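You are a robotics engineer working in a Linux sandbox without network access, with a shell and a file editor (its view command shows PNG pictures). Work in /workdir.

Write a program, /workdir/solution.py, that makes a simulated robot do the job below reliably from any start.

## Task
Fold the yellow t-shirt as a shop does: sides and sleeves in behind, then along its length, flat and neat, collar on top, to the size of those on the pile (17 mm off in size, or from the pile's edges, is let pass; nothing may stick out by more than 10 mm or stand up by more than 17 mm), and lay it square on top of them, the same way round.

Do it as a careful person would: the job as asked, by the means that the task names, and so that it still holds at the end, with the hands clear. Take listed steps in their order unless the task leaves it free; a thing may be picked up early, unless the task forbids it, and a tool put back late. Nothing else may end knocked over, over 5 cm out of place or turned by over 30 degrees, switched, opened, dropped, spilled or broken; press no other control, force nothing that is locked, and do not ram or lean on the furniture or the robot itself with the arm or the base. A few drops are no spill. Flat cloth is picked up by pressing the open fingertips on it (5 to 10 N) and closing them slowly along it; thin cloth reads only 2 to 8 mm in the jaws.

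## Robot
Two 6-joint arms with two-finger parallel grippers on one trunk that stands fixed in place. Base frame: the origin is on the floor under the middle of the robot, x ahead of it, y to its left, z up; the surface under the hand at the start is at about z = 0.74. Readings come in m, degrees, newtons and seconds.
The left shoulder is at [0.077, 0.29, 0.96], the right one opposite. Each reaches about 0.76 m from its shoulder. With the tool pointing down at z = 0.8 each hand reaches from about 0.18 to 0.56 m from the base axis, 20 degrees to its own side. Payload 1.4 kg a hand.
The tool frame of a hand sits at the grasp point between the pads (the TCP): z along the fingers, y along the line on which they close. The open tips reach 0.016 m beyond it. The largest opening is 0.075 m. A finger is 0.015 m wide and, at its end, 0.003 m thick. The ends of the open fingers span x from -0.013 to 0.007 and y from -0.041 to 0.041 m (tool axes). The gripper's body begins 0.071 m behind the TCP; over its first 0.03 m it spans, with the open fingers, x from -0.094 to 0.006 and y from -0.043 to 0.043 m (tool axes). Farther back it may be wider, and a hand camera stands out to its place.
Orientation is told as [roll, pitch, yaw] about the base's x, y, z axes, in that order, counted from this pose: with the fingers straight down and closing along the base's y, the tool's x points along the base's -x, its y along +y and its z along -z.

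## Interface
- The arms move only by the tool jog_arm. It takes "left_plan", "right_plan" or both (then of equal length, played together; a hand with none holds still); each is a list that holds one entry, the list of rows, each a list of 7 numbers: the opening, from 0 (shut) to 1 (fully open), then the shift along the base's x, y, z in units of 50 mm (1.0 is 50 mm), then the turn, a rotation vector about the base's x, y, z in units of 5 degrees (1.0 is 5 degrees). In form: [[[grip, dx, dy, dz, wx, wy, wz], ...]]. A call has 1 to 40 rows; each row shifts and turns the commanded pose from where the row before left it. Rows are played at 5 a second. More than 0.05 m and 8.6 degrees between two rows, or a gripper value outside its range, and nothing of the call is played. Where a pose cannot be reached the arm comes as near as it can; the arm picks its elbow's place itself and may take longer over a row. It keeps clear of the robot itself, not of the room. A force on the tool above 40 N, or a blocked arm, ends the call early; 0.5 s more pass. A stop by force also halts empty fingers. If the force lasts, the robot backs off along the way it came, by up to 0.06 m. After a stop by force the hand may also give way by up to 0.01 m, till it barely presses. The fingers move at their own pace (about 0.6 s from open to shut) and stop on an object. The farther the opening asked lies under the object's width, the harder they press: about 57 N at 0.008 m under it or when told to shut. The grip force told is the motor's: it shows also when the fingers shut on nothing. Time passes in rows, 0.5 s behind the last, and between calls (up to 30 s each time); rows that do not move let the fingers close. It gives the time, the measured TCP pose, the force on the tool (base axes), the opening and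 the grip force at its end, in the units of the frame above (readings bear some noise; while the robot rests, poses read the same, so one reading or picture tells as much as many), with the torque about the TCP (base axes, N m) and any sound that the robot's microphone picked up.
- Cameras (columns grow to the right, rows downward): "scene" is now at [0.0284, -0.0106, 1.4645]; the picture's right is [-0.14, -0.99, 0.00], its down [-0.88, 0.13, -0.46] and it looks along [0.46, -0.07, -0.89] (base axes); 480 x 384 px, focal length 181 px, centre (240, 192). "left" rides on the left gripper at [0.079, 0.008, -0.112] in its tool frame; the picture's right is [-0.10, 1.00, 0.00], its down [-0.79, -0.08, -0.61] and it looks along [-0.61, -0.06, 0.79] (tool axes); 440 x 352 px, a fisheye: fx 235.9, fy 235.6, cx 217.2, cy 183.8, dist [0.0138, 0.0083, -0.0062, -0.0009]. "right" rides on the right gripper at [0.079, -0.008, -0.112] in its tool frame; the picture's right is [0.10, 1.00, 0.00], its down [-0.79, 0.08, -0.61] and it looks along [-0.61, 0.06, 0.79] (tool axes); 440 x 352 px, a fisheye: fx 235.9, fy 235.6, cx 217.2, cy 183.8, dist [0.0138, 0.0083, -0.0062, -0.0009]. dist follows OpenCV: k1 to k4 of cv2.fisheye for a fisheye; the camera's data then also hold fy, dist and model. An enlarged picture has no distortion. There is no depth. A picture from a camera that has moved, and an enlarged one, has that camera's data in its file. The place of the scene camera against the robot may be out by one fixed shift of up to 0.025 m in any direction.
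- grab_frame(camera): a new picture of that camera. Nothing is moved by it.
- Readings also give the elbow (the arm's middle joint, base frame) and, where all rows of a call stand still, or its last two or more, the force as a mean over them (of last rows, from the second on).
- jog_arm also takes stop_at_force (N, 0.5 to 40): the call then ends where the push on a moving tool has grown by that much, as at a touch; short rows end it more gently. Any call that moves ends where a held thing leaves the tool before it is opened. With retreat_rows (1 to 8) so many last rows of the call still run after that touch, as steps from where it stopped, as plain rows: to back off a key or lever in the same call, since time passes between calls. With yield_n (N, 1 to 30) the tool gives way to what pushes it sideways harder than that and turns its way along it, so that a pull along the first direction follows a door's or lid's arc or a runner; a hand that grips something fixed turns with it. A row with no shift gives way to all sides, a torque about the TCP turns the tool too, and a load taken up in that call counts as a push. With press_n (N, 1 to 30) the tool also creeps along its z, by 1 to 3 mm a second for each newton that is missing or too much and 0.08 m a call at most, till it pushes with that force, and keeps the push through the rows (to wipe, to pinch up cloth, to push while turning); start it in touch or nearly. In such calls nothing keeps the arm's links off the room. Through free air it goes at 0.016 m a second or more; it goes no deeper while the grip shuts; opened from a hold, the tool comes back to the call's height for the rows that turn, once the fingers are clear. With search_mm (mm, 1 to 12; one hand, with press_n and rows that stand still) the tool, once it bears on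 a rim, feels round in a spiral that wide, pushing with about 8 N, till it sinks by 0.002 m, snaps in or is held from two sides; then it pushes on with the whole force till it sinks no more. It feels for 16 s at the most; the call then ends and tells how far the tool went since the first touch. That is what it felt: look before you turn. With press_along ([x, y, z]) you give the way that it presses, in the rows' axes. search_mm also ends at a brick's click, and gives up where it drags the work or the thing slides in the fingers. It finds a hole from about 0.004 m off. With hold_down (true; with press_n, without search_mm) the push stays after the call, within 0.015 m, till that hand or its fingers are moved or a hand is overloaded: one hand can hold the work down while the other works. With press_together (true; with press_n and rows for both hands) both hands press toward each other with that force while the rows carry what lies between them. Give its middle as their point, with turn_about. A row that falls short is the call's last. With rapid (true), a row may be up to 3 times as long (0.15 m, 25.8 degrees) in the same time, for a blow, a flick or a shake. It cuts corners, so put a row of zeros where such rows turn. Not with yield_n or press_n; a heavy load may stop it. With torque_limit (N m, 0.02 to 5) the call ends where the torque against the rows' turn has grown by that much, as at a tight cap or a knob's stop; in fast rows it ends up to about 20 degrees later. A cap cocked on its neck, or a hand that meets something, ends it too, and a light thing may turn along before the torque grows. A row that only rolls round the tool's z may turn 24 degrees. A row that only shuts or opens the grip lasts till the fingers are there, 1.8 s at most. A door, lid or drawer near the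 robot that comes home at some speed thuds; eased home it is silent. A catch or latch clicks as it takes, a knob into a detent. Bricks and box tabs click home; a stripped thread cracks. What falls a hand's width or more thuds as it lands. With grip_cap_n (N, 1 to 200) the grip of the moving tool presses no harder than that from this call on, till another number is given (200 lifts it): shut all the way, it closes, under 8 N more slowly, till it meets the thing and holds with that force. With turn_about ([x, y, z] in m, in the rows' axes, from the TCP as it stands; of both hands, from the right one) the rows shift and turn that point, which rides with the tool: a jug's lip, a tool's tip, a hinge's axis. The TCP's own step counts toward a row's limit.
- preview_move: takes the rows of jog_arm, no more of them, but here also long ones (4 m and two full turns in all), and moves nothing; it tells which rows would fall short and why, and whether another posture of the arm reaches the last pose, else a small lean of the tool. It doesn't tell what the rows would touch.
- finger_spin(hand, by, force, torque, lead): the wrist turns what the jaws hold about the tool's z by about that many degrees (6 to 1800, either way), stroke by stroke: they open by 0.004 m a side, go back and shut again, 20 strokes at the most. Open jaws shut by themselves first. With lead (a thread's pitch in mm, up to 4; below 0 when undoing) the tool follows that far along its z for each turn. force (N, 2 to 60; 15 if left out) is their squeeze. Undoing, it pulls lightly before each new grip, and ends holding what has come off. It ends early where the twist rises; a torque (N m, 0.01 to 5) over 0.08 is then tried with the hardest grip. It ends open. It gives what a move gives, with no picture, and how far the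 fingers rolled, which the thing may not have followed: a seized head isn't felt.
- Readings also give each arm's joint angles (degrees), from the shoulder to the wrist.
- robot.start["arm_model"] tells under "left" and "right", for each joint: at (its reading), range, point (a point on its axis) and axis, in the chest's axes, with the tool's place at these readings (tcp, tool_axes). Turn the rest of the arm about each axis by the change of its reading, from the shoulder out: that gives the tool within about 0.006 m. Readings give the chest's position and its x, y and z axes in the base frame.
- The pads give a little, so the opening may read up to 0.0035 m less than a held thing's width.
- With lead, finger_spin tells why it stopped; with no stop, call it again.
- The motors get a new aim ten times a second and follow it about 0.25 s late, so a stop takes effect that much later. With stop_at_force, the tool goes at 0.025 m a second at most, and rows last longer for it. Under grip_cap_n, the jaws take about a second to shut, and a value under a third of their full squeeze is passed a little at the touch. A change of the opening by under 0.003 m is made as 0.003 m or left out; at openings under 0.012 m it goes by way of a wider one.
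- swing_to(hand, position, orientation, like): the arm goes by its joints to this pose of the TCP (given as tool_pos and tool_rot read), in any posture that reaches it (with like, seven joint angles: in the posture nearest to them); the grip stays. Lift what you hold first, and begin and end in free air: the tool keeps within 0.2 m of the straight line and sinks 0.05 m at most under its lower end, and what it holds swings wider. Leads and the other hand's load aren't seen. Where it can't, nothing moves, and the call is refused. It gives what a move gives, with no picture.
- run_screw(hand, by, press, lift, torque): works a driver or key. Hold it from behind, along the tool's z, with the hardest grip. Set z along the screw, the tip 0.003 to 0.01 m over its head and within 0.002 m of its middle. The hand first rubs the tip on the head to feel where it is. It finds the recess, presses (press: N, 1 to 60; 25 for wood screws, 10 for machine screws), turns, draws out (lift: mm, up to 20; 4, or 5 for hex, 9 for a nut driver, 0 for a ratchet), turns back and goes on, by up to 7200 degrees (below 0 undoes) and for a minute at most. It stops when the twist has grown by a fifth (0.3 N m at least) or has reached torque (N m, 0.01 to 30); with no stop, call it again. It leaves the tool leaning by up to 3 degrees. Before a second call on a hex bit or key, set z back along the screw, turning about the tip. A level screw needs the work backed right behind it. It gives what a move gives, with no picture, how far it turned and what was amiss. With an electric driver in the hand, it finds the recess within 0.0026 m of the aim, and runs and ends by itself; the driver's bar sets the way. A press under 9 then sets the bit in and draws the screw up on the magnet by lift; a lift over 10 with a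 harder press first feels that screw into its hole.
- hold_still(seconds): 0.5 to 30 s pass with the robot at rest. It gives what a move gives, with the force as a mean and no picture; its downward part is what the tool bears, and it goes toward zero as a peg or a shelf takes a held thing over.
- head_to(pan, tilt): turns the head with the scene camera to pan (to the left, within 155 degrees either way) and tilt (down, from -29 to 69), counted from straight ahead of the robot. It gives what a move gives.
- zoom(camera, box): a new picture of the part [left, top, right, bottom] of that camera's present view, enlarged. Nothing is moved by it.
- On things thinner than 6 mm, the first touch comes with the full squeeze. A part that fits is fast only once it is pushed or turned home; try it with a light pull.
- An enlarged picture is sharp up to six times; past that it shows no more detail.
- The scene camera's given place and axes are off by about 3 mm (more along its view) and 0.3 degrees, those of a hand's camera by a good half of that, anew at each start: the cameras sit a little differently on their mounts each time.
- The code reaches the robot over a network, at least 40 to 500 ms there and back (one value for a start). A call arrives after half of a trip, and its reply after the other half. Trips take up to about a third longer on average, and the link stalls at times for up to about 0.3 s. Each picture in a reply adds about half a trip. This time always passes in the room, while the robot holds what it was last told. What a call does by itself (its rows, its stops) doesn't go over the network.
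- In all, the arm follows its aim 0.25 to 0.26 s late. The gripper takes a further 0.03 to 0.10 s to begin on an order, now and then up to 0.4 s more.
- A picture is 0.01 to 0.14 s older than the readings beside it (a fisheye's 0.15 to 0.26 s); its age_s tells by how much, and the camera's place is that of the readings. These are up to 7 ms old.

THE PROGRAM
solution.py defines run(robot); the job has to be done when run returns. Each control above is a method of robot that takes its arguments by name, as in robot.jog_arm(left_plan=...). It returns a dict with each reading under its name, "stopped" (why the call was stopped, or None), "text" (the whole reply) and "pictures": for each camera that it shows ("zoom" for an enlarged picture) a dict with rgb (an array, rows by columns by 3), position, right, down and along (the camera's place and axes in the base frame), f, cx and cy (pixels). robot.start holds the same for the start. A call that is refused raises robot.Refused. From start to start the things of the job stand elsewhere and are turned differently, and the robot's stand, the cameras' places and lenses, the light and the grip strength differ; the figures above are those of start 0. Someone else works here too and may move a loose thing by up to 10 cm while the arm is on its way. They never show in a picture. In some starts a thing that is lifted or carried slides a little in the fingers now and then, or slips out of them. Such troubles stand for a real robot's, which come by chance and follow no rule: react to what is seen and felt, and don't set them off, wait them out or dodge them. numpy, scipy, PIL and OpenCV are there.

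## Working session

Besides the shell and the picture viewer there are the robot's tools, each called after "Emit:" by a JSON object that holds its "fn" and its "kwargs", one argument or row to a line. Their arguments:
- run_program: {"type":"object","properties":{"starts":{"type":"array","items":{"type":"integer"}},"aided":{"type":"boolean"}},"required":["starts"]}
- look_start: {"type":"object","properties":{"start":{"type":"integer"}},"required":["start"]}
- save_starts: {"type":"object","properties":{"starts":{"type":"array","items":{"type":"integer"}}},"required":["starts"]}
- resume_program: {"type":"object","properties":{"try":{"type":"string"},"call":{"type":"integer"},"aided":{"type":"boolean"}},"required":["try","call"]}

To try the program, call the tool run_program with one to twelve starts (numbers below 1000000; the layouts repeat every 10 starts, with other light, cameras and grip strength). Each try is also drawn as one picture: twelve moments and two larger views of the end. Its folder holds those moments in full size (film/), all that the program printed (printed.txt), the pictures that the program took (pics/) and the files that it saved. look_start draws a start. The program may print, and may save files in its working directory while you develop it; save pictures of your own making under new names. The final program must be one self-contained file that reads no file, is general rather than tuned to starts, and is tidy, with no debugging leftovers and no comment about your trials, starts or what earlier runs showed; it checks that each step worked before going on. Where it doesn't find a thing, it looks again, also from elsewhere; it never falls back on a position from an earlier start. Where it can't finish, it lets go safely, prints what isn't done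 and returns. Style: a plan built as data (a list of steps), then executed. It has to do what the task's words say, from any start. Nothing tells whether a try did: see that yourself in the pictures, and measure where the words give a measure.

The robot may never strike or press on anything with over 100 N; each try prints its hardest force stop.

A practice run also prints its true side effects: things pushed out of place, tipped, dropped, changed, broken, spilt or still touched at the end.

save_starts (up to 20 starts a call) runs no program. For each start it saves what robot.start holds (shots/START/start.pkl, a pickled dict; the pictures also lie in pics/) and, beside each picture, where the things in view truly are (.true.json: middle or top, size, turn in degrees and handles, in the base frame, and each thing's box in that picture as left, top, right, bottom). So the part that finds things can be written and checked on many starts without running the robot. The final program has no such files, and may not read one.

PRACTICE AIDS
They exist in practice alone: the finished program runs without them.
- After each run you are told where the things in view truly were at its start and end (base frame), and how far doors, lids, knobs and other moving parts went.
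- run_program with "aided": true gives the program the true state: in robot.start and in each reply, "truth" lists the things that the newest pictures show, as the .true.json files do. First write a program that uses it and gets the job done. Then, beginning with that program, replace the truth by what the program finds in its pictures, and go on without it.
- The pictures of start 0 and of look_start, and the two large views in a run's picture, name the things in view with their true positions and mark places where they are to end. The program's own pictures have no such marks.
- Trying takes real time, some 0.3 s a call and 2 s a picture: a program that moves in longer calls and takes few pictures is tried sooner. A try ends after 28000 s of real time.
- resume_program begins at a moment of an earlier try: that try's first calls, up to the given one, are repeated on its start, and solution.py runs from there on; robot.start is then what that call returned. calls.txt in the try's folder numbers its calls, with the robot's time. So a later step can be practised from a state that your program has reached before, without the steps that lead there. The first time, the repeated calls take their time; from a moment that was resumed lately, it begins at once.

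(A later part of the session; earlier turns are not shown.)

```bash
cd /workdir; cat dev/parts/a_head.py dev/parts/b_arm.py
```

```text
"""Fold the yellow t-shirt as a shop does and lay it square on the pile.

Lengths are in metres and angles in degrees, unless a name says otherwise. Headings count from
straight ahead to the left. On a shirt, u runs from the hem to the collar and v to the left of that.
"""
from dataclasses import dataclass, field, replace
from typing import Callable, NamedTuple

import cv2
import numpy as np
from scipy.ndimage import map_coordinates
from scipy.optimize import brentq
from scipy.spatial.transform import Rotation

TABLE = 0.74
HANDS = {"left": 1, "right": -1}


class Trouble(Exception):
    """A step did not go as it should."""


def unit(heading):
    return np.array([np.cos(np.radians(heading)), np.sin(np.radians(heading))])


def heading_of(vector):
    return float(np.degrees(np.arctan2(vector[1], vector[0])))


def wrapped(angle):
    return (angle + 180) % 360 - 180


def turn(axis, radians):
    """Rotation matrix about the x, y or z axis."""
    c, s = np.cos(radians), np.sin(radians)
    return np.array({"x": [[1, 0, 0], [0, c, -s], [0, s, c]],
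                     "y": [[c, 0, s], [0, 1, 0], [-s, 0, c]],
                     "z": [[c, -s, 0], [s, c, 0], [0, 0, 1]]}[axis])


# ---------------------------------------------------------------------------------------------
# The arms

UPPER_ARM = 0.264
FOREARM = np.array([0.245, 0.0, 0.06])
WRIST = 0.074
TIP_TO_WRIST = np.array([0.044, 0.0, 0.1824])
TIP_TO_TCP = np.array([0.0, 0.0, 0.016])
EASY_STRETCH = 0.506                                    # shoulder to wrist, elbow still bent
EASY_WRIST = np.radians(-7)
EASY_TWIST = np.radians(112)
JOINT_STIFFNESS = np.array([80, 80, 80, 10, 10, 10.0])  # N m per radian
JOINT_FRICTION = np.radians([0.2, 0.85, 0.55, 0.55, 0.55, 0.45])
FULL_GAP = 0.075


class Pose(NamedTuple):
    """The point between the fingertips, the hand's attitude, the jaw gap and the downward push.

    At yaw 0 the jaws close along y and the hand camera is on the robot's side. Pitch leans the
    wrist towards the camera, about the closing line; roll leans it along that line.
    """
    x: float
    y: float
    z: float
    yaw: float = 0.0
    pitch: float = 0.0
    roll: float = 0.0
    gap: float = 0.0
    push: float = 0.0

    @property
    def xy(self):
        return np.array(self[:2])

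    @property
    def attitude(self):
        yaw, pitch, roll = np.radians(self[3:6])
        return turn("z", yaw) @ turn("x", roll) @ turn("y", -pitch)

    def but(self, **changes):
        return self._replace(**changes)

    def moved(self, shift=(0, 0), up=0.0):
        return self._replace(x=self.x + shift[0], y=self.y + shift[1], z=self.z + up)

    def towards(self, other, part):
        return Pose(*(np.array(self) * (1 - part) + np.array(other) * part))


def between(start, end, count):
    """Poses at even steps from just after start to end."""
    return [start.towards(end, (k + 1) / count) for k in range(count)]


def arc(start, end, height, count):
    """Poses along half an ellipse from just after start to end."""
    angles = np.linspace(0, np.pi, count + 1)[1:]
    return [start.towards(end, (1 - np.cos(a)) / 2).moved(up=height * np.sin(a)) for a in angles]


class Arm:
    """Kinematics of one arm, and the pose that it was last told to take."""

    def __init__(self, name, readings):
        self.name, self.sign = name, HANDS[name]
        self.shoulder = np.array([0.06, 0.3 * self.sign, 0.96])
        self.origin = np.zeros(2)           # the robot's origin as the scene camera sees it
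        self.joint_error = np.zeros(6)      # true joint angles less their readings
        self.leftover = np.zeros(6)         # the tip's shift and turn that these two do not explain
        self.restart(readings)

    @property
    def offset(self):
        return np.r_[self.origin, 0] + self.leftover[:3]

    def forward(self, q):
        """Tip, attitude and Jacobian (shift, then turn) at the joint angles q."""
        a = turn("z", q[0])
        b = a @ turn("y", q[1])
        c = b @ turn("y", q[2])
        d = c @ turn("y", q[3])
        e = d @ turn("x", q[4])
        attitude = e @ turn("z", q[5])
        points = self.shoulder + np.cumsum(
            [np.zeros(3), 0.02 * a[:, 0], UPPER_ARM * b[:, 2], c @ FOREARM, -WRIST * d[:, 2], np.zeros(3)], axis=0)
        axes = np.array([a[:, 2], a[:, 1], a[:, 1], a[:, 1], d[:, 0], e[:, 2]])
        tip = points[-1] - attitude @ TIP_TO_WRIST
        return tip, attitude, np.vstack([np.cross(axes, tip - points).T, axes.T])

    def inverse(self, tip, attitude):
        """Joint angles for a pose, and how far it strains the arm beyond its easy reach."""
        wrist = tip + attitude @ TIP_TO_WRIST - self.shoulder
        swing = np.arctan2(wrist[1], wrist[0])
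        m = turn("z", -swing) @ attitude
        pitch = np.arctan2(m[0, 2], m[2, 2])
        out = np.hypot(wrist[0], wrist[1]) - 0.02 + WRIST * np.sin(pitch)
        up = wrist[2] + WRIST * np.cos(pitch)
        stretch, fore = np.hypot(out, up), np.linalg.norm(FOREARM)
        bend = np.arccos(np.clip((stretch ** 2 - UPPER_ARM ** 2 - fore ** 2) / (2 * UPPER_ARM * fore), -1, 1))
        shoulder = np.arctan2(out, up) - np.arctan2(fore * np.sin(bend), UPPER_ARM + fore * np.cos(bend))
        elbow = bend - np.arctan2(FOREARM[0], FOREARM[2])
        q = [swing, shoulder, elbow, pitch - shoulder - elbow, -np.arcsin(m[1, 2]), np.arctan2(m[1, 0], m[1, 1])]
        return np.array(q), max(stretch - EASY_STRETCH, 0.1 * (q[3] - EASY_WRIST))

    def reach(self, tip, attitude):
        """Joint angles for a pose; the fingers lean outwards and twist as far as it takes to reach it."""
        swing = turn("z", np.arctan2(*(tip - self.shoulder)[1::-1]))

        def leaning(lean):
            return self.inverse(tip, swing @ turn("y", -lean) @ swing.T @ attitude)

        def strain(lean):
            return leaning(lean)[1]

        for _ in range(6):
            lean = next((lean for lean in np.arange(0, 1.4, 0.05) if strain(lean) <= 0), None)
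            if lean is None:
                break
            q, _ = leaning(lean and brentq(strain, lean - 0.05, lean, xtol=1e-4))
            excess = q[5] - np.clip(q[5], -EASY_TWIST, EASY_TWIST)
            if abs(excess) < 0.005:
                return q
            attitude = attitude @ turn("z", -excess)
        raise Trouble(f"the {self.name} hand cannot reach {np.round(tip, 2)}")

    def level(self, pose, limit):
        """A pose pitched on towards a limit until the arm reaches it with no other lean."""
        for pitch in np.linspace(pose.pitch, limit, 60):
            if self.inverse(np.array(pose[:3]) - self.offset, pose.but(pitch=pitch).attitude)[1] <= 0:
                break
        return pose.but(pitch=pitch)

    def read(self, readings):
        """Tip and attitude as the motors tell them."""
        attitude = Rotation.from_euler("xyz", readings[self.name + "_tool_rot"], degrees=True).as_matrix()
        return np.array(readings[self.name + "_tool_pos"]) - attitude @ TIP_TO_TCP, attitude

    def tip(self, readings):
        """Where the tip truly is, as far as its errors are known."""
        q, _ = self.inverse(*self.read(readings))
        return self.forward(q + self.joint_error)[0] + self.offset

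    def restart(self, readings):
        """Take the measured pose as the commanded one, as the robot does after a stop."""
        tip, attitude = self.read(readings)
        self.told = tip + attitude @ TIP_TO_TCP, attitude
        self.q, self.slip = self.inverse(tip, attitude)[0], np.zeros(6)
        yaw, roll, pitch = Rotation.from_matrix(attitude).as_euler("ZXY", degrees=True)
        shut = readings[self.name + "_grasp_force"] > 5
        self.pose = Pose(*self.tip(readings), yaw, -pitch, roll, 0.0 if shut else readings[self.name + "_opening"])

    def row(self, pose):
        """The jog row to a pose. It aims beyond it by what the soft joints give under friction and push."""
        unturn = Rotation.from_rotvec(-self.leftover[3:]).as_matrix()
        q = self.reach(np.array(pose[:3]) - self.offset, unturn @ pose.attitude) - self.joint_error
        self.slip = np.clip(self.slip + (q - self.q) / np.radians(0.4), -1, 1)
        self.q, self.pose = q, pose
        give = -pose.push * self.forward(q)[2][2] / JOINT_STIFFNESS
        tip, attitude, _ = self.forward(q + JOINT_FRICTION * self.slip + give)
        tcp = tip + attitude @ TIP_TO_TCP
        spin = Rotation.from_matrix(attitude @ self.told[1].T).as_rotvec(degrees=True)
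        row = np.r_[np.clip(pose.gap / FULL_GAP, 0, 1), (tcp - self.told[0]) / 0.05, spin / 5]
        self.told = tcp, attitude
        return row
```

```bash
cd /workdir; cat dev/parts/f_job.py
```

```text
# ---------------------------------------------------------------------------------------------
# The job

PILE_TOP = TABLE + 0.045
BOARD_HALF, BOARD_GYRATION = 0.11, 0.09
K = dict(hem_u=0.022, gap=dict(left=0.05, right=0.045), hem_inset=0.036, sleeve=(0.352, 0.176), side_roll=(0, 0), side_allow=(0.008, 0.02),
         side_z=0.014, side_arc=0.8, side_extra=0.01, taper=0.012,
         phi=40, phi_end=40, end_u=0.402, end_side=0.03, end_roll=8, end_z=0.022, end_pitch=34, end_dip=7, end_gap=0.052, end_arc=0.75, hem_at=0.44, end_pull=0.008,
         lay_inset=0.03, lay_side=0.028, lay_pitch=32, lay_bite=0.028, lay_z=0.034, lay_high=0.04, lay_mid=0.022, lay_roll=35,
         lay_dip=6, lay_pull=0.004, lay_gap=0.05,
         out=[(0, 0, 1), (0, 0, 1), (0, 0, 1), (0.012, 0, 0.9), (0.024, 0.003, 0.7), (0.034, 0.015, 0.5), (0.038, 0.06, 0.3)])


class Grip(NamedTuple):
    """A pinch: the inner finger stays near its spot while the outer one closes in from a heading."""
    spot: np.ndarray
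    outwards: float
    yaw: float
    pitch: float = 0.0
    dip: float = 0.0        # how far the jaws tilt, so that the outer finger stands lower
    gap: float = 0.045
    push: float = 6.0

    @property
    def roll_sign(self):
        """The sign of a roll that leans the wrist away from the outer finger."""
        return np.sign(wrapped(self.outwards - self.yaw))

    def pose(self, gap, z):
        out, up = max(gap / 2, 0.002) * unit(self.dip)
        return Pose(*self.spot + out * unit(self.outwards), z + up, self.yaw, self.pitch, -self.roll_sign * self.dip, gap, self.push)

    def firmer(self):
        return self._replace(spot=self.spot - 0.004 * unit(self.outwards), gap=self.gap + 0.008, push=self.push + 1)


class Job:
    """What is known of the shirt and the pile, and what can be done with them."""

    def __init__(self, robot):
        self.body = Body(robot)
        self.shirt = self.pile = None
        self.hoped = None       # the shirt as it will be if the fold that is under way comes off
        self.home = None        # the pile as it stood, while it is away from there
        self.laid = False

    # Looking

    def look_at_shirt(self):
        shirts = [shirt for shirt in (self.hoped, self.shirt) if shirt]
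        if self.laid:
            _, outline = self.body.survey(deep_yellow, PILE_TOP + 0.022)
        else:
            _, outline = self.body.survey(yellow, TABLE + (0.003, 0.006, 0.009, 0.018)[len(shirts[0].creases)])
        likelier = min(shirts, key=lambda shirt: abs(len(shirt.samples()) * 1e-4 - outline.area))
        self.shirt, _ = likelier.placed(outline, 30 if "end" in likelier.creases else 60).fitted(outline)
        self.hoped = None
        return self.shirt

    def look_at_pile(self):
        _, outline = self.body.survey(*((deep_yellow, PILE_TOP + 0.022) if self.laid else (green, PILE_TOP)))
        guess = Shirt(np.zeros(2), self.pile.axis if self.pile else 0.0, {"left": (0.09, 0.09), "right": (0.09, 0.09), "end": (MIDDLE, MIDDLE)})
        self.pile, _ = guess.placed(outline, 30 if self.laid else 80).fitted(outline)
        return self.pile

    def find_things(self):
        """Find the flat shirt, whose pattern also gives the camera's true height, and the pile."""
        picture, outline = self.body.survey(yellow, TABLE + 0.003)
        self.shirt, rise = Shirt(np.zeros(2), 0.0).placed(outline, 180).fitted(outline, picture["position"])
        self.body.camera_rise += rise
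        self.look_at_shirt()
        self.look_at_pile()

    # Handling cloth

    def rub(self, paths):
        """Lead shut hands along paths with their tips pressed lightly on the shirt."""
        self.body.hover({hand: path[0] for hand, path in paths.items()}, self.shirt.outline, 0.025 + 3 * (self.shirt.outline.level - TABLE))
        waypoints = {}
        for hand, path in paths.items():
            first, last = path[0].but(push=0), path[-1].but(push=0)
            waypoints[hand] = [first.moved(up=0.016), first.moved(up=0.007), first, *path, path[-1], last, last.moved(up=0.02), last.moved(up=0.06)]
        self.body.move(waypoints)

    def pinch(self, grips, z=TABLE + 0.002):
        """Pinch up the cloth; a hand that misses tries again. Returns the poses in which the hands hold it."""
        body = self.body
        body.hover({hand: grip.pose(grip.gap, z) for hand, grip in grips.items()}, self.shirt.outline,
                   0.03 + 0.002 * max(grip.pitch for grip in grips.values()))
        empty = grips
        for _ in range(3):
            waypoints = {}
            for hand, grip in empty.items():
                opened, shut = grip.pose(grip.gap, z), grip.pose(0, z)
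                touching = opened.but(push=0)
                waypoints[hand] = [*(touching.moved(up=up) for up in (0.03, 0.016, 0.008, 0.002)), *between(touching, opened, 3),
                                   *between(opened, shut, 6), shut, shut]
            body.move(waypoints)
            empty = {hand: grip.firmer() for hand, grip in empty.items() if not body.holds(hand)}
            if not empty:
                return {hand: Pose(*body.tip(hand)[:2], z + 0.002, *body.pose(hand)[3:6]) for hand in grips}
            body.move({hand: [body.pose(hand).but(push=0).moved(up=0.025), grip.pose(grip.gap, z + 0.025).but(push=0)]
                       for hand, grip in empty.items()})
        raise Trouble(f"the {' and '.join(empty)} hand caught no cloth")

    def carry(self, paths):
        """Carry pinched cloth along paths. If that goes wrong, take back what is still held."""
        body = self.body
        try:
            body.move(paths)
            if not all(map(body.holds, paths)):
                raise Trouble("the cloth slipped from a hand")
        except Trouble:
            reached = np.argmin(sum(np.linalg.norm(np.array(path)[:, :3] - body.tip(hand), axis=1) for hand, path in paths.items()))
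            if any(map(body.holds, paths)):
                body.move({hand: [pose.moved(up=0 if body.holds(hand) else 0.03) for pose in path[reached::-1]] for hand, path in paths.items()})
            raise

    def let_go(self, away):
        """Open the jaws a little and draw the fingers out along the cloth."""
        waypoints = {}
        for hand, heading in away.items():
            pose = self.body.pose(hand).but(gap=0.018)
            waypoints[hand] = [pose.moved(out * unit(heading), up).but(roll=roll * pose.roll) for out, up, roll in K["out"]]
        self.body.move(waypoints)

    def clear_hands(self):
        """Open the jaws where they are and take the hands out of the way."""
        poses = {hand: self.body.pose(hand) for hand in HANDS}
        self.body.move({hand: [pose.but(gap=max(pose.gap, 0.018), push=0)] * 3 for hand, pose in poses.items()})
        self.body.park()

    def recover(self):
        """After a trouble, clear the hands and see how things lie now."""
        self.clear_hands()
        if self.shirt and self.pile:
            before = np.array([self.shirt.middle, self.pile.middle])
            after = np.array([self.look_at_shirt().middle, (self.pile if self.laid else self.look_at_pile()).middle])
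            self.body.wary = np.abs(after - before).max() > 0.008

    # Steps

    def slide(self, centre, heading, holds, via=None, stretch=0.0):
        """Slide and turn the shirt under shut hands. A hold is (u, v, first yaw, last yaw, pitch)."""
        body, start = self.body, self.shirt
        twist = heading - start.axis if len(holds) > 1 else 0.0
        lag, share = 7 * np.clip(twist / 30, -1, 1), min(1, abs(twist) / 60)
        goal = body.place(*centre)
        stops = [[*start.middle, 0], [*goal, twist + lag], [*goal, twist]]
        if via and share == 1:
            stops.insert(1, [*body.place(*via), 0.45 * twist])
        states = [np.array(stops[0])]
        for a, b in zip(np.array(stops), np.array(stops[1:])):
            count = 1 + int(max(np.linalg.norm((b - a)[:2]) / 0.025, abs(b - a)[2] / 6.5))
            states += list(np.linspace(a, b, count + 1)[1:])
        level = TABLE + (0.012 if "end" in start.creases else 0.003)
        paths = {}
        for hand, (u, v, first, last, pitch) in holds.items():
            arm = start.at(u, v + start.across(u)) - start.middle
            paths[hand] = [Pose(*(state[:2] + turn("z", np.radians(state[2]))[:2, :2] @ arm * (1 + stretch * min(k, 2) / 2)),
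                                level, last + share * (first - last) * (1 - k / (len(states) - 1)), pitch, push=3.0)
                           for k, state in enumerate(states)]
        self.rub(paths)
        self.shirt = replace(start, heading=start.heading + twist, centre=start.centre + goal - start.middle)
        self.look_at_shirt()

    def smooth(self):
        """Stroke out a ruck, along the side that has become the shorter."""
        shirt = self.shirt
        u, v = shirt.local(shirt.outline.points).T
        sign = min(1, -1, key=lambda sign: np.ptp(u[np.abs(sign * v - 0.12) < 0.02]))
        paths = {}
        for hand, u in ("left", 0.345), ("right", 0.085):
            pose = Pose(*shirt.at(u, 0.11 * sign), TABLE + 0.003, -60 * HANDS[hand], push=3.0)
            paths[hand] = [pose, *between(pose, pose.moved(0.025 * HANDS[hand] * unit(shirt.heading)), 6)]
        self.rub(paths)
        self.look_at_shirt()

    def crease(self):
        """Where a side's crease belongs, at the hem and at the shoulder. The hem is folded narrower, as it spreads later."""
        return (self.pile.width + K["side_extra"] - np.array([K["taper"], 0])) / 2

    def fold_side(self, side):
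        """Fold a side with its sleeve over onto the back; the right hand takes the hem, the left the sleeve."""
        shirt, sign = self.shirt, HANDS[side]
        if side in shirt.creases:
            raise Trouble(f"the {side} side cannot be folded again")
        outwards = shirt.heading + 90 * sign
        spots = {"right": (K["hem_u"], BODY_HALF - K["hem_inset"]), "left": K["sleeve"]}
        places = {hand: shirt.at(u, sign * v) for hand, (u, v) in spots.items()}
        places["right"] = shirt.outline.inset(places["right"], shirt.heading + 180, K["hem_u"])
        places["right"] = shirt.outline.inset(places["right"], outwards, K["hem_inset"])
        grips = {hand: Grip(place, outwards, shirt.heading - 90 - 90 * HANDS[hand], gap=K["gap"][hand])
                 for hand, place in places.items()}
        held = self.pinch(grips)
        crease = self.crease()
        for other in shirt.creases.values():
            crease += np.clip(crease - other, -0.008, 0.008)
        self.hoped = replace(shirt, creases={**shirt.creases, side: crease})
        inwards = outwards + 180 + sign * heading_of([SHOULDER, crease[1] - crease[0]])
        paths = {}
        for i, (hand, (u, v)) in enumerate(spots.items()):
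            travel = 2 * (v - self.hoped.half_width(side, u)) - K["side_allow"][i]
            end = held[hand].moved(travel * unit(inwards)).but(
                z=TABLE + K["side_z"] + 0.004 * (i + (i + 1) * len(shirt.creases)), roll=grips[hand].roll_sign * K["side_roll"][i])
            paths[hand] = arc(held[hand], end, K["side_arc"] * travel / 2, K.get("side_rows", 12))
        self.carry(paths)
        self.let_go({hand: inwards for hand in grips})
        self.look_at_shirt()

    def fold_length(self):
        """Fold the shoulders, which lie towards the robot, over to the hem; the collar comes to lie on top."""
        shirt = self.shirt
        if "end" in shirt.creases:
            raise Trouble("the shirt cannot be folded along its length again")
        grips = {}
        for hand, side in ("left", "right"), ("right", "left"):
            sign = HANDS[hand]
            spot = shirt.at(K["end_u"], HANDS[side] * (shirt.half_width(side, K["end_u"]) - K["end_side"]))
            heading = shirt.axis - sign * K["phi"]
            grips[hand] = Grip(shirt.outline.inset(spot, shirt.axis - 90 * sign, K["end_side"]), heading,
                               wrapped(heading + 90 * sign), K["end_pitch"], K["end_dip"], K["end_gap"])
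        held = self.pinch(grips, TABLE + 0.004)
        shirt = self.shirt = shirt.followed(self.body.close_up(yellow, shirt.outline.level, shirt.samples())[1], 0.2)
        axis, crease = shirt.axis - 180, K["hem_at"] / 2
        self.hoped = replace(shirt, heading=shirt.heading - 180,
                             creases={"left": shirt.creases["right"], "right": shirt.creases["left"], "end": (crease, crease)})
        paths = {}
        for hand, pose in held.items():
            sign = HANDS[hand]
            travel = 2 * (shirt.at(crease, shirt.across(crease)) - pose.xy) @ unit(axis)
            end = Pose(*pose.xy + travel * unit(axis) + K["end_pull"] * sign * unit(axis + 90), TABLE + K["end_z"],
                       axis - sign * (90 - K["phi_end"]), K["end_pitch"], -sign * K["end_roll"])
            paths[hand] = [pose.moved(up=0.008), *arc(pose.moved(up=0.015), end, K["end_arc"] * travel / 2, 18)]
        self.carry(paths)
        self.let_go({hand: axis + sign * K["phi_end"] for hand, sign in HANDS.items()})
        self.look_at_shirt()

    def station(self, goal):
        """The middle and the heading of the pile at a goal (x, y, heading), or with no goal where it first stood."""
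        return (self.body.place(*goal[:2]), goal[2]) if goal else (self.home.middle, self.home.axis)

    def push_pile(self, goal=None):
        """Push the pile's board by a long edge with the open right hand, along an arc towards a goal. A long way takes two arcs."""
        pile = self.look_at_pile()
        self.home = self.home or pile
        middle, heading = self.station(goal)
        side = np.sign((middle - pile.middle) @ unit(pile.axis + 90))
        course, length = heading_of(side * (middle - pile.middle)) - 90, np.linalg.norm(middle - pile.middle)
        if length > 0.26:
            course, length = course + (pile.axis - heading) / 4, length / 2
        lever = np.clip(BOARD_GYRATION ** 2 * np.radians(2 * (course - pile.axis)) / length, -0.07, 0.07)
        twist = np.degrees(lever * length / BOARD_GYRATION ** 2)
        length *= unit(course) @ unit(pile.axis + twist / 2)

        def fingers(part, clear=0.0):
            now = pile.axis + part * twist
            way = side * length * part * np.sinc(part * twist / 360) / np.sinc(twist / 360) * unit(pile.axis + part * twist / 2 + 90)
            xy = pile.middle + way + side * (lever * unit(now) - (BOARD_HALF + 0.007 + clear) * unit(now + 90))
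            return self.body.arms["right"].level(Pose(*xy, TABLE + 0.003, now - 90 * side, -10, gap=0.06), 2 if self.laid else 20)

        before = fingers(0, 0.025)
        self.body.hover({"right": before}, None if self.laid else pile.outline, 0.1, learn=False)
        path = [fingers(part) for part in np.linspace(0, 1, 3 + int(length / 0.012))]
        self.body.move({"right": [*(before.moved(up=up) for up in (0.03, 0.015, 0.006, 0)), fingers(0, 0.016), fingers(0, 0.008),
                                  *path, path[-1], fingers(1, 0.02), fingers(1, 0.025).moved(up=0.1)]})
        self.pile = replace(pile, heading=pile.heading + twist)
        self.look_at_pile()

    def lay_on_pile(self):
        """Pull the packet by its fold up over the pile's far edge, and along until it lies square on top."""
        if self.laid:
            raise Trouble("the shirt cannot be laid again")
        pile, shirt = self.look_at_pile(), self.look_at_shirt()
        outwards = shirt.axis + 180
        grips = {}
        for hand, sign in HANDS.items():
            u = shirt.end(sign * 0.07) + K["lay_inset"]
            spot = shirt.at(u, sign * (shirt.half_width(hand, u) - K["lay_side"]))
            spot = shirt.outline.inset(shirt.outline.inset(spot, outwards, K["lay_inset"]), shirt.axis + 90 * sign, K["lay_side"])
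            grips[hand] = Grip(spot, outwards, shirt.axis - 90 * sign, K["lay_pitch"], K["lay_dip"], K["lay_gap"])
        paths = {}
        for hand, pose in self.pinch(grips, TABLE + 0.004).items():
            sign = HANDS[hand]
            across = (pose.xy - shirt.middle) @ unit(shirt.axis + 90) + K["lay_pull"] * sign
            last = Pose(*pile.middle + (K["lay_bite"] - shirt.length / 2) * unit(pile.axis) + across * unit(pile.axis + 90),
                        PILE_TOP + K["lay_z"], pile.axis - 90 * sign, K["lay_pitch"], K["lay_roll"] * sign)
            rim = last.moved((pile.length - K["lay_bite"]) * unit(pile.axis), K["lay_high"]).but(roll=20 * sign)
            short = last.moved(0.03 * unit(pile.axis), K["lay_mid"])
            raised = pose.towards(rim, 0.4).but(z=rim.z - 0.02)
            paths[hand] = [pose.moved(up=0.01), *between(pose.moved(up=0.02), raised, 4), *between(raised, rim, 3),
                           *between(rim, short, 15), *between(short, last, 4)]
        self.carry(paths)
        self.laid = True
        self.let_go({hand: pile.axis + 180 for hand in HANDS})
        self.look_at_shirt()

    # Checks: each tells what is still wrong, if anything

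    def not_found(self):
        if not (self.shirt and self.pile):
            return "the shirt and the pile are not both found"
        if max(self.shirt.misfit(), self.pile.misfit()) > 0.005:
            return "the shirt or the pile does not look as it should"

    def not_slid(self, centre, heading, **_):
        if np.linalg.norm(self.shirt.middle - self.body.place(*centre)) > 0.03 or abs(self.shirt.axis - heading) > 9:
            return "the shirt does not lie where it is needed"

    def not_smooth(self):
        if self.shirt.misfit() > 0.003:
            return "the shirt is rucked"

    def side_not_folded(self, side):
        if side not in self.shirt.creases:
            return f"the {side} side is not folded"
        if np.abs(self.shirt.creases[side] - self.crease()).max() > 0.018 or self.shirt.misfit() > 0.004:
            return f"the {side} side is folded askew"

    def length_not_folded(self):
        if "end" not in self.shirt.creases:
            return "the shirt is not folded along its length"
        if abs(self.shirt.length - self.pile.length) > 0.025 or self.shirt.misfit() > 0.005:
            return "the shirt is folded askew along its length"

    def not_pushed(self, goal=None):
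        if goal or self.home:
            middle, heading = self.station(goal)
            if np.linalg.norm(self.pile.middle - middle) > 0.035 or abs(self.pile.axis - heading) > 15:
                return "the pile does not stand where it should"

    def not_laid(self):
        if not self.laid:
            return "the shirt is not on the pile"
        if np.linalg.norm(self.shirt.middle - self.pile.middle) > 0.017:
            return "the shirt does not lie square on the pile"


# ---------------------------------------------------------------------------------------------
# The plan

class Step(NamedTuple):
    what: str
    action: Callable
    fault: Callable
    settings: dict = {}


PLAN = [
    Step("find the shirt and the pile", Job.find_things, Job.not_found),
    Step("turn the shirt across the table", Job.slide, Job.not_slid,
         dict(centre=(0.47, 0.07), heading=90, via=(0.465, 0.12), holds={"left": (0.3, 0.11, -55, 35, 0), "right": (0.09, -0.1, -30, 60, 0)})),
    Step("smooth the shirt", Job.smooth, Job.not_smooth),
    Step("fold the near side in", Job.fold_side, Job.side_not_folded, dict(side="left")),
    Step("draw the shirt nearer", Job.slide, Job.not_slid,
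         dict(centre=(0.335, 0.06), heading=90, holds={"left": (0.405, 0.03, -90, -90, 0), "right": (0.04, 0.05, 90, 90, 0)})),
    Step("fold the far side in", Job.fold_side, Job.side_not_folded, dict(side="right")),
    Step("turn the collar towards the robot", Job.slide, Job.not_slid,
         dict(centre=(0.445, 0.0), heading=180, via=(0.4, 0.05), stretch=0.015, holds={"left": (0.41, 0, -115, -80, 20), "right": (0.055, 0, 0, 70, 0)})),
    Step("fold the shoulders over to the hem", Job.fold_length, Job.length_not_folded),
    Step("make room for the pile", Job.slide, Job.not_slid,
         dict(centre=(0.665, -0.005), heading=10, stretch=0.07, holds={"left": (0.31, 0.062, -75, -75, 32), "right": (0.31, -0.062, 78, 78, 32)})),
    Step("push the pile in front of the shirt", Job.push_pile, Job.not_pushed, dict(goal=(0.378, -0.056, 10))),
    Step("pull the shirt onto the pile", Job.lay_on_pile, Job.not_laid),
    Step("push the pile back into its place", Job.push_pile, Job.not_pushed),
]
TRIES = 4


def carry_out(job, step):
    """Do a step until its check finds no fault. Returns the fault that remains, if any."""
    job.body.wary = True
    for _ in range(TRIES):
        if not step.fault(job, **step.settings):
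            break
        try:
            step.action(job, **step.settings)
        except Trouble as trouble:
            print(f"While trying to {step.what}: {trouble}.")
            job.recover()
    return step.fault(job, **step.settings)


def run(robot):
    job = Job(robot)
    left = list(PLAN)
    try:
        while left:
            fault = carry_out(job, left[0])
            if fault:
                print(f"Giving up: {fault}.")
                if not carry_out(job, PLAN[-1]) and job.home:
                    left.remove(PLAN[-1])
                break
            left.pop(0)
    except Trouble as trouble:
        print(f"Giving up: {trouble}.")
    print("Not done: " + "; ".join(step.what for step in left) if left else "The shirt lies folded on the pile.")
```

```bash
cd /workdir; cat dev/parts/c_see.py dev/parts/d_cal.py dev/parts/e_body.py
```

```text
# ---------------------------------------------------------------------------------------------
# Pictures

def yellow(r, g, b):
    """Above zero where a pixel shows the yellow shirt; it pales in bright light."""
    return np.minimum((0.34 + 0.0015 * np.maximum(g, 75)) * g - b, np.minimum(r - 0.92 * g, g - 0.45 * r)) - 2


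def deep_yellow(r, g, b):
    """Like yellow, but strict enough to leave out the wooden board under the pile."""
    return yellow(r, g, b + 0.08 * g)


def green(r, g, b):
    """Above zero where a pixel shows the top shirt of the pile."""
    return np.minimum(0.8 * g - r, 0.8 * g - b) - 2


def pixels_of(picture, points):
    """Where points appear in a picture without distortion."""
    rays = points - picture["position"]
    depth = rays @ picture["along"]
    return np.stack([picture["cx"] + picture["f"] * (rays @ picture["right"]) / depth,
                     picture["cy"] + picture["f"] * (rays @ picture["down"]) / depth], axis=-1)


def rays_of(picture, pixels):
    """Directions in which a fisheye camera sees pixels."""
    plane = (pixels + 0.5 - [picture["cx"], picture["cy"]]) / [picture["f"], picture["fy"]]
    radius = angle = np.linalg.norm(plane, axis=1) + 1e-9
    for _ in range(5):
        angle = radius / np.polyval([*picture["dist"][::-1], 1], angle ** 2)
    local = np.column_stack([plane * (np.sin(angle) / radius)[:, None], np.cos(angle)])
    return local @ np.array([picture["right"], picture["down"], picture["along"]])


def score_of(rgb, colour):
    return colour(*cv2.split(cv2.GaussianBlur(rgb.astype(np.float32), (0, 0), 0.7)))


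def largest_patches(mask, count=1):
    """The largest connected patches of a mask, with their holes filled."""
    mask = cv2.medianBlur(mask.astype(np.uint8), 5)
    contours, _ = cv2.findContours(mask, cv2.RETR_EXTERNAL, cv2.CHAIN_APPROX_NONE)
    patches = np.zeros_like(mask)
    for contour in sorted(contours, key=cv2.contourArea)[-count:]:
        cv2.drawContours(patches, [contour], 0, 1, cv2.FILLED)
    return patches


def border_of(patch):
    """The points (column, row) between the pixels of a patch and those beside it."""
    across = np.argwhere(patch[:, 1:] != patch[:, :-1])[:, ::-1] + [0.5, 0]
    down = np.argwhere(patch[1:] != patch[:-1])[:, ::-1] + [0, 0.5]
    return np.vstack([across, down])


class Outline:
    """The largest patch of a colour in a scene picture, seen from above on a level plane."""

    def __init__(self, picture, colour, low, high, level, cell):
        self.low, self.level, self.cell, self.colour = np.array(low), level, cell, colour
        x, y = np.meshgrid(np.arange(low[0], high[0], cell), np.arange(low[1], high[1], cell))
        pixels = (pixels_of(picture, np.dstack([x, y, np.full_like(x, level)])) - 0.5).astype(np.float32)
        self.rgb = cv2.remap(picture["rgb"], pixels, None, cv2.INTER_LINEAR)
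        self.patch = largest_patches(score_of(self.rgb, colour) > 0)
        self.area = self.patch.sum() * cell ** 2
        self.points = self.low + cell * border_of(self.patch)
        inside, outside = (cv2.distanceTransform(m, cv2.DIST_L2, cv2.DIST_MASK_PRECISE)
                           for m in (self.patch, 1 - self.patch))
        self.field = cell * (outside - inside + self.patch - 0.5)

    def distance(self, points):
        """How far points lie outside the patch."""
        return map_coordinates(self.field, ((points - self.low) / self.cell).T[::-1], order=1, mode="nearest")

    def inset(self, point, heading, depth):
        """A point moved along a heading so that the edge lies that deep ahead of it."""
        ways = np.arange(-0.02, depth + 0.03, 0.0005)
        beyond = np.flatnonzero(self.distance(point + ways[:, None] * unit(heading)) > 0)
        return point + (ways[beyond[0]] - depth) * unit(heading) if len(beyond) else point


# ---------------------------------------------------------------------------------------------
# The shirts

HALF_PATTERN = np.array([(0, 0.1665), (0.264, 0.167), (0.2485, 0.205), (0.338, 0.26), (0.346, 0.255), (0.409, 0.141),
                         (0.441, 0.064), (0.452, 0.053), (0.439, 0.033), (0.4345, 0.0)])
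PATTERN = np.vstack([HALF_PATTERN, HALF_PATTERN[-2::-1] * [1, -1]])
BODY_HALF, SHOULDER, COLLAR = 0.1665, 0.43, 0.452
MIDDLE = COLLAR / 2


def outside_polygon(polygon, points):
    """How far points lie outside a polygon."""
    edges = np.roll(polygon, -1, axis=0) - polygon
    rays = points[:, None] - polygon
    along = np.clip((rays * edges).sum(2) / (edges * edges).sum(1), 0, 1)
    distance = np.linalg.norm(rays - along[..., None] * edges, axis=2).min(1)
    spans = (rays[..., 1] < 0) != (rays[..., 1] < edges[:, 1])
    before = (rays[..., 1] * edges[:, 0] - rays[..., 0] * edges[:, 1]) * edges[:, 1] > 0
    return np.where((spans & before).sum(1) % 2, -distance, distance)


def best_fit(misses, guess):
    """The values near a guess that make most misses small; large misses count less and less."""
    for scale in np.geomspace(0.02, 0.002, 12):
        miss = misses(guess)
        slope = np.array([misses(guess + step) - miss for step in 1e-4 * np.eye(len(guess))]) / 1e-4
        trusted = slope / (1 + (miss / scale) ** 2)
        guess = guess - np.linalg.solve(trusted @ slope.T + 0.2 * np.eye(len(guess)), trusted @ miss)
    return guess


@dataclass
class Shirt:
    """Where a shirt lies, and where its creases are.

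    The creases "left" and "right" hold their distance from the middle line at the hem and at the
    shoulder; the crease "end" holds its u at the left and at the right. The hem lies at the u by
    which the cloth has crept together.
    """
    centre: np.ndarray
    heading: float
    creases: dict = field(default_factory=dict)
    outline: Outline = None
    hem: float = 0.0

    def at(self, u, v):
        return self.centre + (u - MIDDLE) * unit(self.heading) + v * unit(self.heading + 90)

    def local(self, points):
        return (points - self.centre) @ np.array([unit(self.heading), unit(self.heading + 90)]).T + [MIDDLE, 0]

    def half_width(self, side, u):
        hem, shoulder = self.creases.get(side, (BODY_HALF, BODY_HALF))
        return hem + (shoulder - hem) * u / SHOULDER

    def end(self, v):
        left, right = self.creases.get("end", (self.hem, self.hem))
        return (left + right) / 2 + (left - right) * v / 0.19

    def across(self, u):
        """The v of the middle between the two side creases."""
        return (self.half_width("left", u) - self.half_width("right", u)) / 2 if len(self.creases) > 1 else 0.0

    @property
    def axis(self):
        """The heading of the line midway between the sides."""
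        return self.heading + heading_of([SHOULDER, self.across(SHOULDER) - self.across(0)])

    @property
    def length(self):
        return COLLAR - self.end(0)

    @property
    def width(self):
        return sum(self.half_width(side, COLLAR - self.length / 2) for side in HANDS)

    @property
    def middle(self):
        u = COLLAR - self.length / 2
        return self.at(u, self.across(u))

    def distance(self, points):
        """How far points lie outside the shirt as it should look with these creases."""
        local = self.local(points)
        u, v = local.T
        distances = [outside_polygon(PATTERN, local), self.end(v) - u]
        distances += [sign * v - self.half_width(side, u) for side, sign in HANDS.items() if side in self.creases]
        return np.max(distances, axis=0)

    def samples(self):
        """Points of the shirt, one for each square centimetre."""
        grid = self.centre + np.mgrid[-0.36:0.36:0.01, -0.36:0.36:0.01].reshape(2, -1).T
        return grid[self.distance(grid) < 0]

    def misfit(self):
        """How far the outline that was seen lies from the one that these creases give, on average."""
        return np.abs(self.distance(self.outline.points)).mean()

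    def placed(self, outline, span):
        """This shirt, laid roughly on an outline and turned by up to span degrees."""
        u, v = self.local(self.samples()).mean(0)
        weight = outline.low + outline.cell * np.argwhere(outline.patch).mean(0)[::-1]
        points = outline.points[::max(1, len(outline.points) // 100)]
        shirts = [replace(self, heading=self.heading + twist) for twist in range(-span, span + 1, 5)]
        shirts = [replace(shirt, centre=shirt.centre + weight - shirt.at(u, v)) for shirt in shirts]
        return min(shirts, key=lambda shirt: np.abs(shirt.distance(points)).mean())

    def fitted(self, outline, camera=None):
        """This shirt, moved onto an outline. With the camera's place, also how much higher that truly is."""
        points = outline.points[::max(1, len(outline.points) // 300)]

        def shirt(x):
            return Shirt(x[:2], 100 * x[2], dict(zip(self.creases, x[5:].reshape(-1, 2))), outline, x[4] if self.creases else 0.0)

        def misses(x):
            seen = points if camera is None else points + (points - camera[:2]) * x[3] / (camera[2] - outline.level)
            return np.r_[shirt(x).distance(seen), 0.2 * (x - guess)[4:]]

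        guess = np.r_[self.centre, self.heading / 100, 0, self.hem, np.ravel(list(self.creases.values()))]
        best = best_fit(misses, guess)
        return shirt(best), best[3]

    def followed(self, outline, below):
        """This shirt, moved as a whole onto the part of an outline that lies below some u."""
        points = outline.points[self.local(outline.points)[:, 0] < below]
        if len(points) < 200:
            raise Trouble("too little of the shirt is to be seen")

        def shirt(x):
            return replace(self, centre=x[:2], heading=100 * x[2], outline=outline)

        return shirt(best_fit(lambda x: shirt(x).distance(points[::5]), np.r_[self.centre, self.heading / 100]))


# ---------------------------------------------------------------------------------------------
# Hand and eye

class Calibration:
    """A running estimate of where the scene camera sees the robot's origin, and of the arms' joint errors.

    All places are kept as the scene camera sees them. Each sighting lays what a hand camera sees
    of a shirt's edge onto that edge as the scene camera saw it.
    """
    CAMERA_SPREAD = 0.013
    JOINT_SPREAD = np.radians([0.6, 0.6, 0.8, 2.0, 2.0, 2.0])
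    POSE_SPREAD = np.r_[[0.0025] * 3, np.radians([0.7] * 3)]
    JOINTS = {"left": slice(2, 8), "right": slice(8, 14)}

    def __init__(self, arms):
        self.arms = arms
        self.state = np.zeros(14)
        self.spread = np.diag(np.r_[[self.CAMERA_SPREAD] * 2, self.JOINT_SPREAD, self.JOINT_SPREAD] ** 2)

    @property
    def origin(self):
        return self.state[:2]

    @staticmethod
    def edge_rays(picture, colour, tip, attitude):
        """Rays to the edges of a colour that border on neither the fingers nor the picture's rim."""
        pixels = border_of(largest_patches(score_of(picture["rgb"], colour) > 0, 3))
        rays = rays_of(picture, pixels)
        light = picture["rgb"].max(2)
        dark = (cv2.GaussianBlur(light, (0, 0), 1) < 0.3 * np.percentile(light, 80)).astype(np.uint8)
        by_dark = cv2.dilate(dark, np.ones((7, 7), np.uint8))[tuple(pixels.astype(int).T[::-1])] > 0
        by_fingers = rays @ np.cross(tip - 0.01 * attitude[:, 2] - picture["position"], attitude[:, 1]) > 0
        by_rim = rays @ picture["along"] < 0.5
        return rays[~(by_dark & (by_fingers | by_rim))]

    def sight(self, arm, readings, picture, outline, learn):
        """Whether a hand camera's picture fits an outline. If so, it may refine the estimate."""
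        tip, attitude = arm.read(readings)
        model = np.zeros((6, 14))
        model[:2, :2] = np.eye(2)
        model[:, self.JOINTS[arm.name]] = arm.forward(arm.inverse(tip, attitude)[0])[2]
        expected = model @ self.state
        doubt = model @ self.spread @ model.T + np.diag(self.POSE_SPREAD ** 2)
        weight = np.linalg.inv(doubt)

        def landings(error, rays):
            spin = Rotation.from_rotvec(error[3:]).as_matrix()
            eye, rays = tip + error[:3] + spin @ (picture["position"] - tip), rays @ spin.T
            way = (outline.level - eye[2]) / np.minimum(rays[:, 2], -0.05)
            return eye[:2] + rays[:, :2] * way[:, None], way

        rays = self.edge_rays(picture, outline.colour, tip, attitude)
        points, way = landings(expected, rays)
        near = np.flatnonzero((way < 0.33) & (np.abs(outline.distance(points)) < 0.05))
        if len(near) < 60:
            return False
        near = near[::max(1, len(near) // 250)]
        rays, blur = rays[near], 0.0007 + 0.04 * way[near] ** 2
        rounding = np.clip(outline.level - TABLE, 0, 0.012)
        run = rays[:, :2] / np.minimum(rays[:, 2:], -0.3)

        def misses(error):
            """A slanting ray grazes a rounded edge, and so lands farther out."""
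            points = landings(error, rays)[0]
            slant = (outline.distance(points + 0.004 * run) - outline.distance(points - 0.004 * run)) / 0.008
            return (outline.distance(points) - rounding * (np.hypot(1, slant) - 1)) / blur

        error = expected
        for scale in np.geomspace(15, 1.5, 14):
            miss = misses(error)
            slope = np.array([misses(error + step) - misses(error - step) for step in 5e-4 * np.eye(6)]).T / 1e-3
            trust = min(1, 25 / len(miss)) * (1.5 / scale) / (1 + (miss / scale) ** 2)
            sharpness = weight + slope.T @ (slope * trust[:, None])
            error = error - np.linalg.solve(sharpness, slope.T @ (trust * miss) + weight @ (error - expected))
        self.fit = np.mean(np.abs(misses(error)) < 2.5), (error - expected) @ weight @ (error - expected)
        if self.fit[0] < 0.45 or self.fit[1] > 40:
            return False
        self.last = expected, error, np.sqrt(np.diag(np.linalg.inv(sharpness)))
        if not learn:
            return True
        gain = self.spread @ model.T @ weight
        self.state = self.state + gain @ (error - expected)
        self.spread = self.spread - gain @ (doubt - np.linalg.inv(sharpness)) @ gain.T
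        arm.leftover = error - model @ self.state
        for name, each in self.arms.items():
            each.origin, each.joint_error = self.origin, self.state[self.JOINTS[name]]
        return True


# ---------------------------------------------------------------------------------------------
# The robot

class Body:
    """The robot's moves and looks."""
    VIEWS = (0, 58), (-20, 58), (20, 58), (0, 45)
    TABLE_TOP = (0.12, -0.68), (0.95, 0.62)

    def __init__(self, robot):
        self.robot, self.readings = robot, robot.start
        self.arms = {name: Arm(name, robot.start) for name in HANDS}
        self.calibration = Calibration(self.arms)
        self.camera_rise = 0.0
        self.view = None
        self.wary = True        # whether a thing may have been moved since the scene camera saw it

    def pose(self, hand):
        return self.arms[hand].pose

    def tip(self, hand):
        return self.arms[hand].tip(self.readings)

    def holds(self, hand):
        """Whether there is cloth in a hand's shut jaws."""
        if self.readings[hand + "_grasp_force"] < 8:
            self.readings = self.robot.hold_still(seconds=0.5)
        return self.readings[hand + "_opening"] > 0.0008

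    def place(self, x, y):
        """A place given from the robot's origin."""
        return self.calibration.origin + [x, y]

    def rows(self, waypoints):
        """The jog rows that lead the hands through their waypoints together; each leg takes one row or more."""
        paths = {hand: [] for hand in waypoints}
        for leg in zip(*waypoints.values()):
            ends = dict(zip(waypoints, leg))
            starts = {hand: path[-1] if path else self.pose(hand) for hand, path in paths.items()}
            changes = [np.subtract(ends[hand], starts[hand]) for hand in ends]
            count = int(max(max(np.linalg.norm(c[:3]) / 0.045, np.linalg.norm(c[3:6]) / 7.5) for c in changes)) + 1
            for hand, path in paths.items():
                path += between(starts[hand], ends[hand], count)
        plans = {hand: [] for hand in waypoints}
        for poses in zip(*paths.values()):
            rows = {hand: self.arms[hand].row(pose) for hand, pose in zip(paths, poses)}
            parts = int(max(max(np.linalg.norm(r[1:4]) / 0.98, np.linalg.norm(r[4:]) / 1.7) for r in rows.values())) + 1
            for hand, row in rows.items():
                plans[hand] += [[float(row[0]), *map(float, row[1:] / parts)]] * parts
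        return plans

    def move(self, waypoints):
        try:
            plans = self.rows(waypoints)
            for first in range(0, max(map(len, plans.values())), 40):
                self.readings = self.robot.jog_arm(
                    **{hand + "_plan": [plan[first:first + 40]] for hand, plan in plans.items()})
                if self.readings["stopped"] or "out of reach" in self.readings["text"]:
                    raise Trouble(f"a move ended early ({self.readings['stopped'] or 'out of reach'})")
        except (Trouble, self.robot.Refused) as trouble:
            for arm in self.arms.values():
                arm.restart(self.readings)
            raise Trouble(trouble) from None

    def park(self):
        """Take both hands up and out to the sides, where they hide nothing."""
        waypoints = {}
        for hand, sign in HANDS.items():
            now, rest = self.pose(hand), Pose(0.2, 0.52 * sign, 0.92)
            if np.linalg.norm(now.xy - rest.xy) > 0.01:
                raised = now.but(z=max(now.z, 0.86), push=0)
                waypoints[hand] = [raised, raised.but(z=max(now.z, 0.88), roll=0), rest]
        if waypoints:
            self.move(waypoints)

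    def hover(self, poses, outline, height, learn=True):
        """Bring the hands to rest over their poses and sight the outline from there."""
        self.move({hand: [pose.but(z=0.88, push=0), *[pose.but(push=0).moved(up=height)] * 3] for hand, pose in poses.items()})
        for hand in poses:
            arm = self.arms[hand]
            if np.linalg.norm(self.tip(hand) - arm.pose[:3]) > 0.012:
                arm.restart(self.readings)
            if outline:
                picture = self.robot.grab_frame(camera=hand)["pictures"][hand]
                if not self.calibration.sight(arm, self.readings, picture, outline, learn) and self.wary:
                    raise Trouble(f"the {hand} hand does not find the shirt where it was seen")

    def scene(self, reply, name):
        picture = reply["pictures"][name]
        return {**picture, "position": np.add(picture["position"], [0, 0, self.camera_rise])}

    def close_up(self, colour, level, points):
        """An enlarged scene picture round some points, and the outline of a colour in it."""
        low, high = points.min(0), points.max(0)
        corners = [[x, y, level] for x in (low[0], high[0]) for y in (low[1], high[1])]
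        pixels = pixels_of(self.wide, np.array(corners))
        box = np.r_[pixels.min(0) - 12, pixels.max(0) + 12].clip(0, [480, 384] * 2)
        picture = self.scene(self.robot.zoom(camera="scene", box=box.tolist()), "zoom")
        return picture, Outline(picture, colour, low - 0.07, high + 0.07, level, 0.001)

    def survey(self, colour, level):
        """A close-up of the largest patch of a colour on the table, with the hands out of the way."""
        self.park()
        for view in self.VIEWS:
            if view != self.view:
                self.robot.head_to(pan=view[0], tilt=view[1])
                self.view = view
            self.wide = self.scene(self.robot.grab_frame(camera="scene"), "scene")
            rough = Outline(self.wide, colour, *self.TABLE_TOP, level, 0.004)
            if rough.area > 0.015:
                return self.close_up(colour, level, rough.points)
        raise Trouble(f"nothing {colour.__name__.replace('_', ' ')} is to be seen on the table")
```

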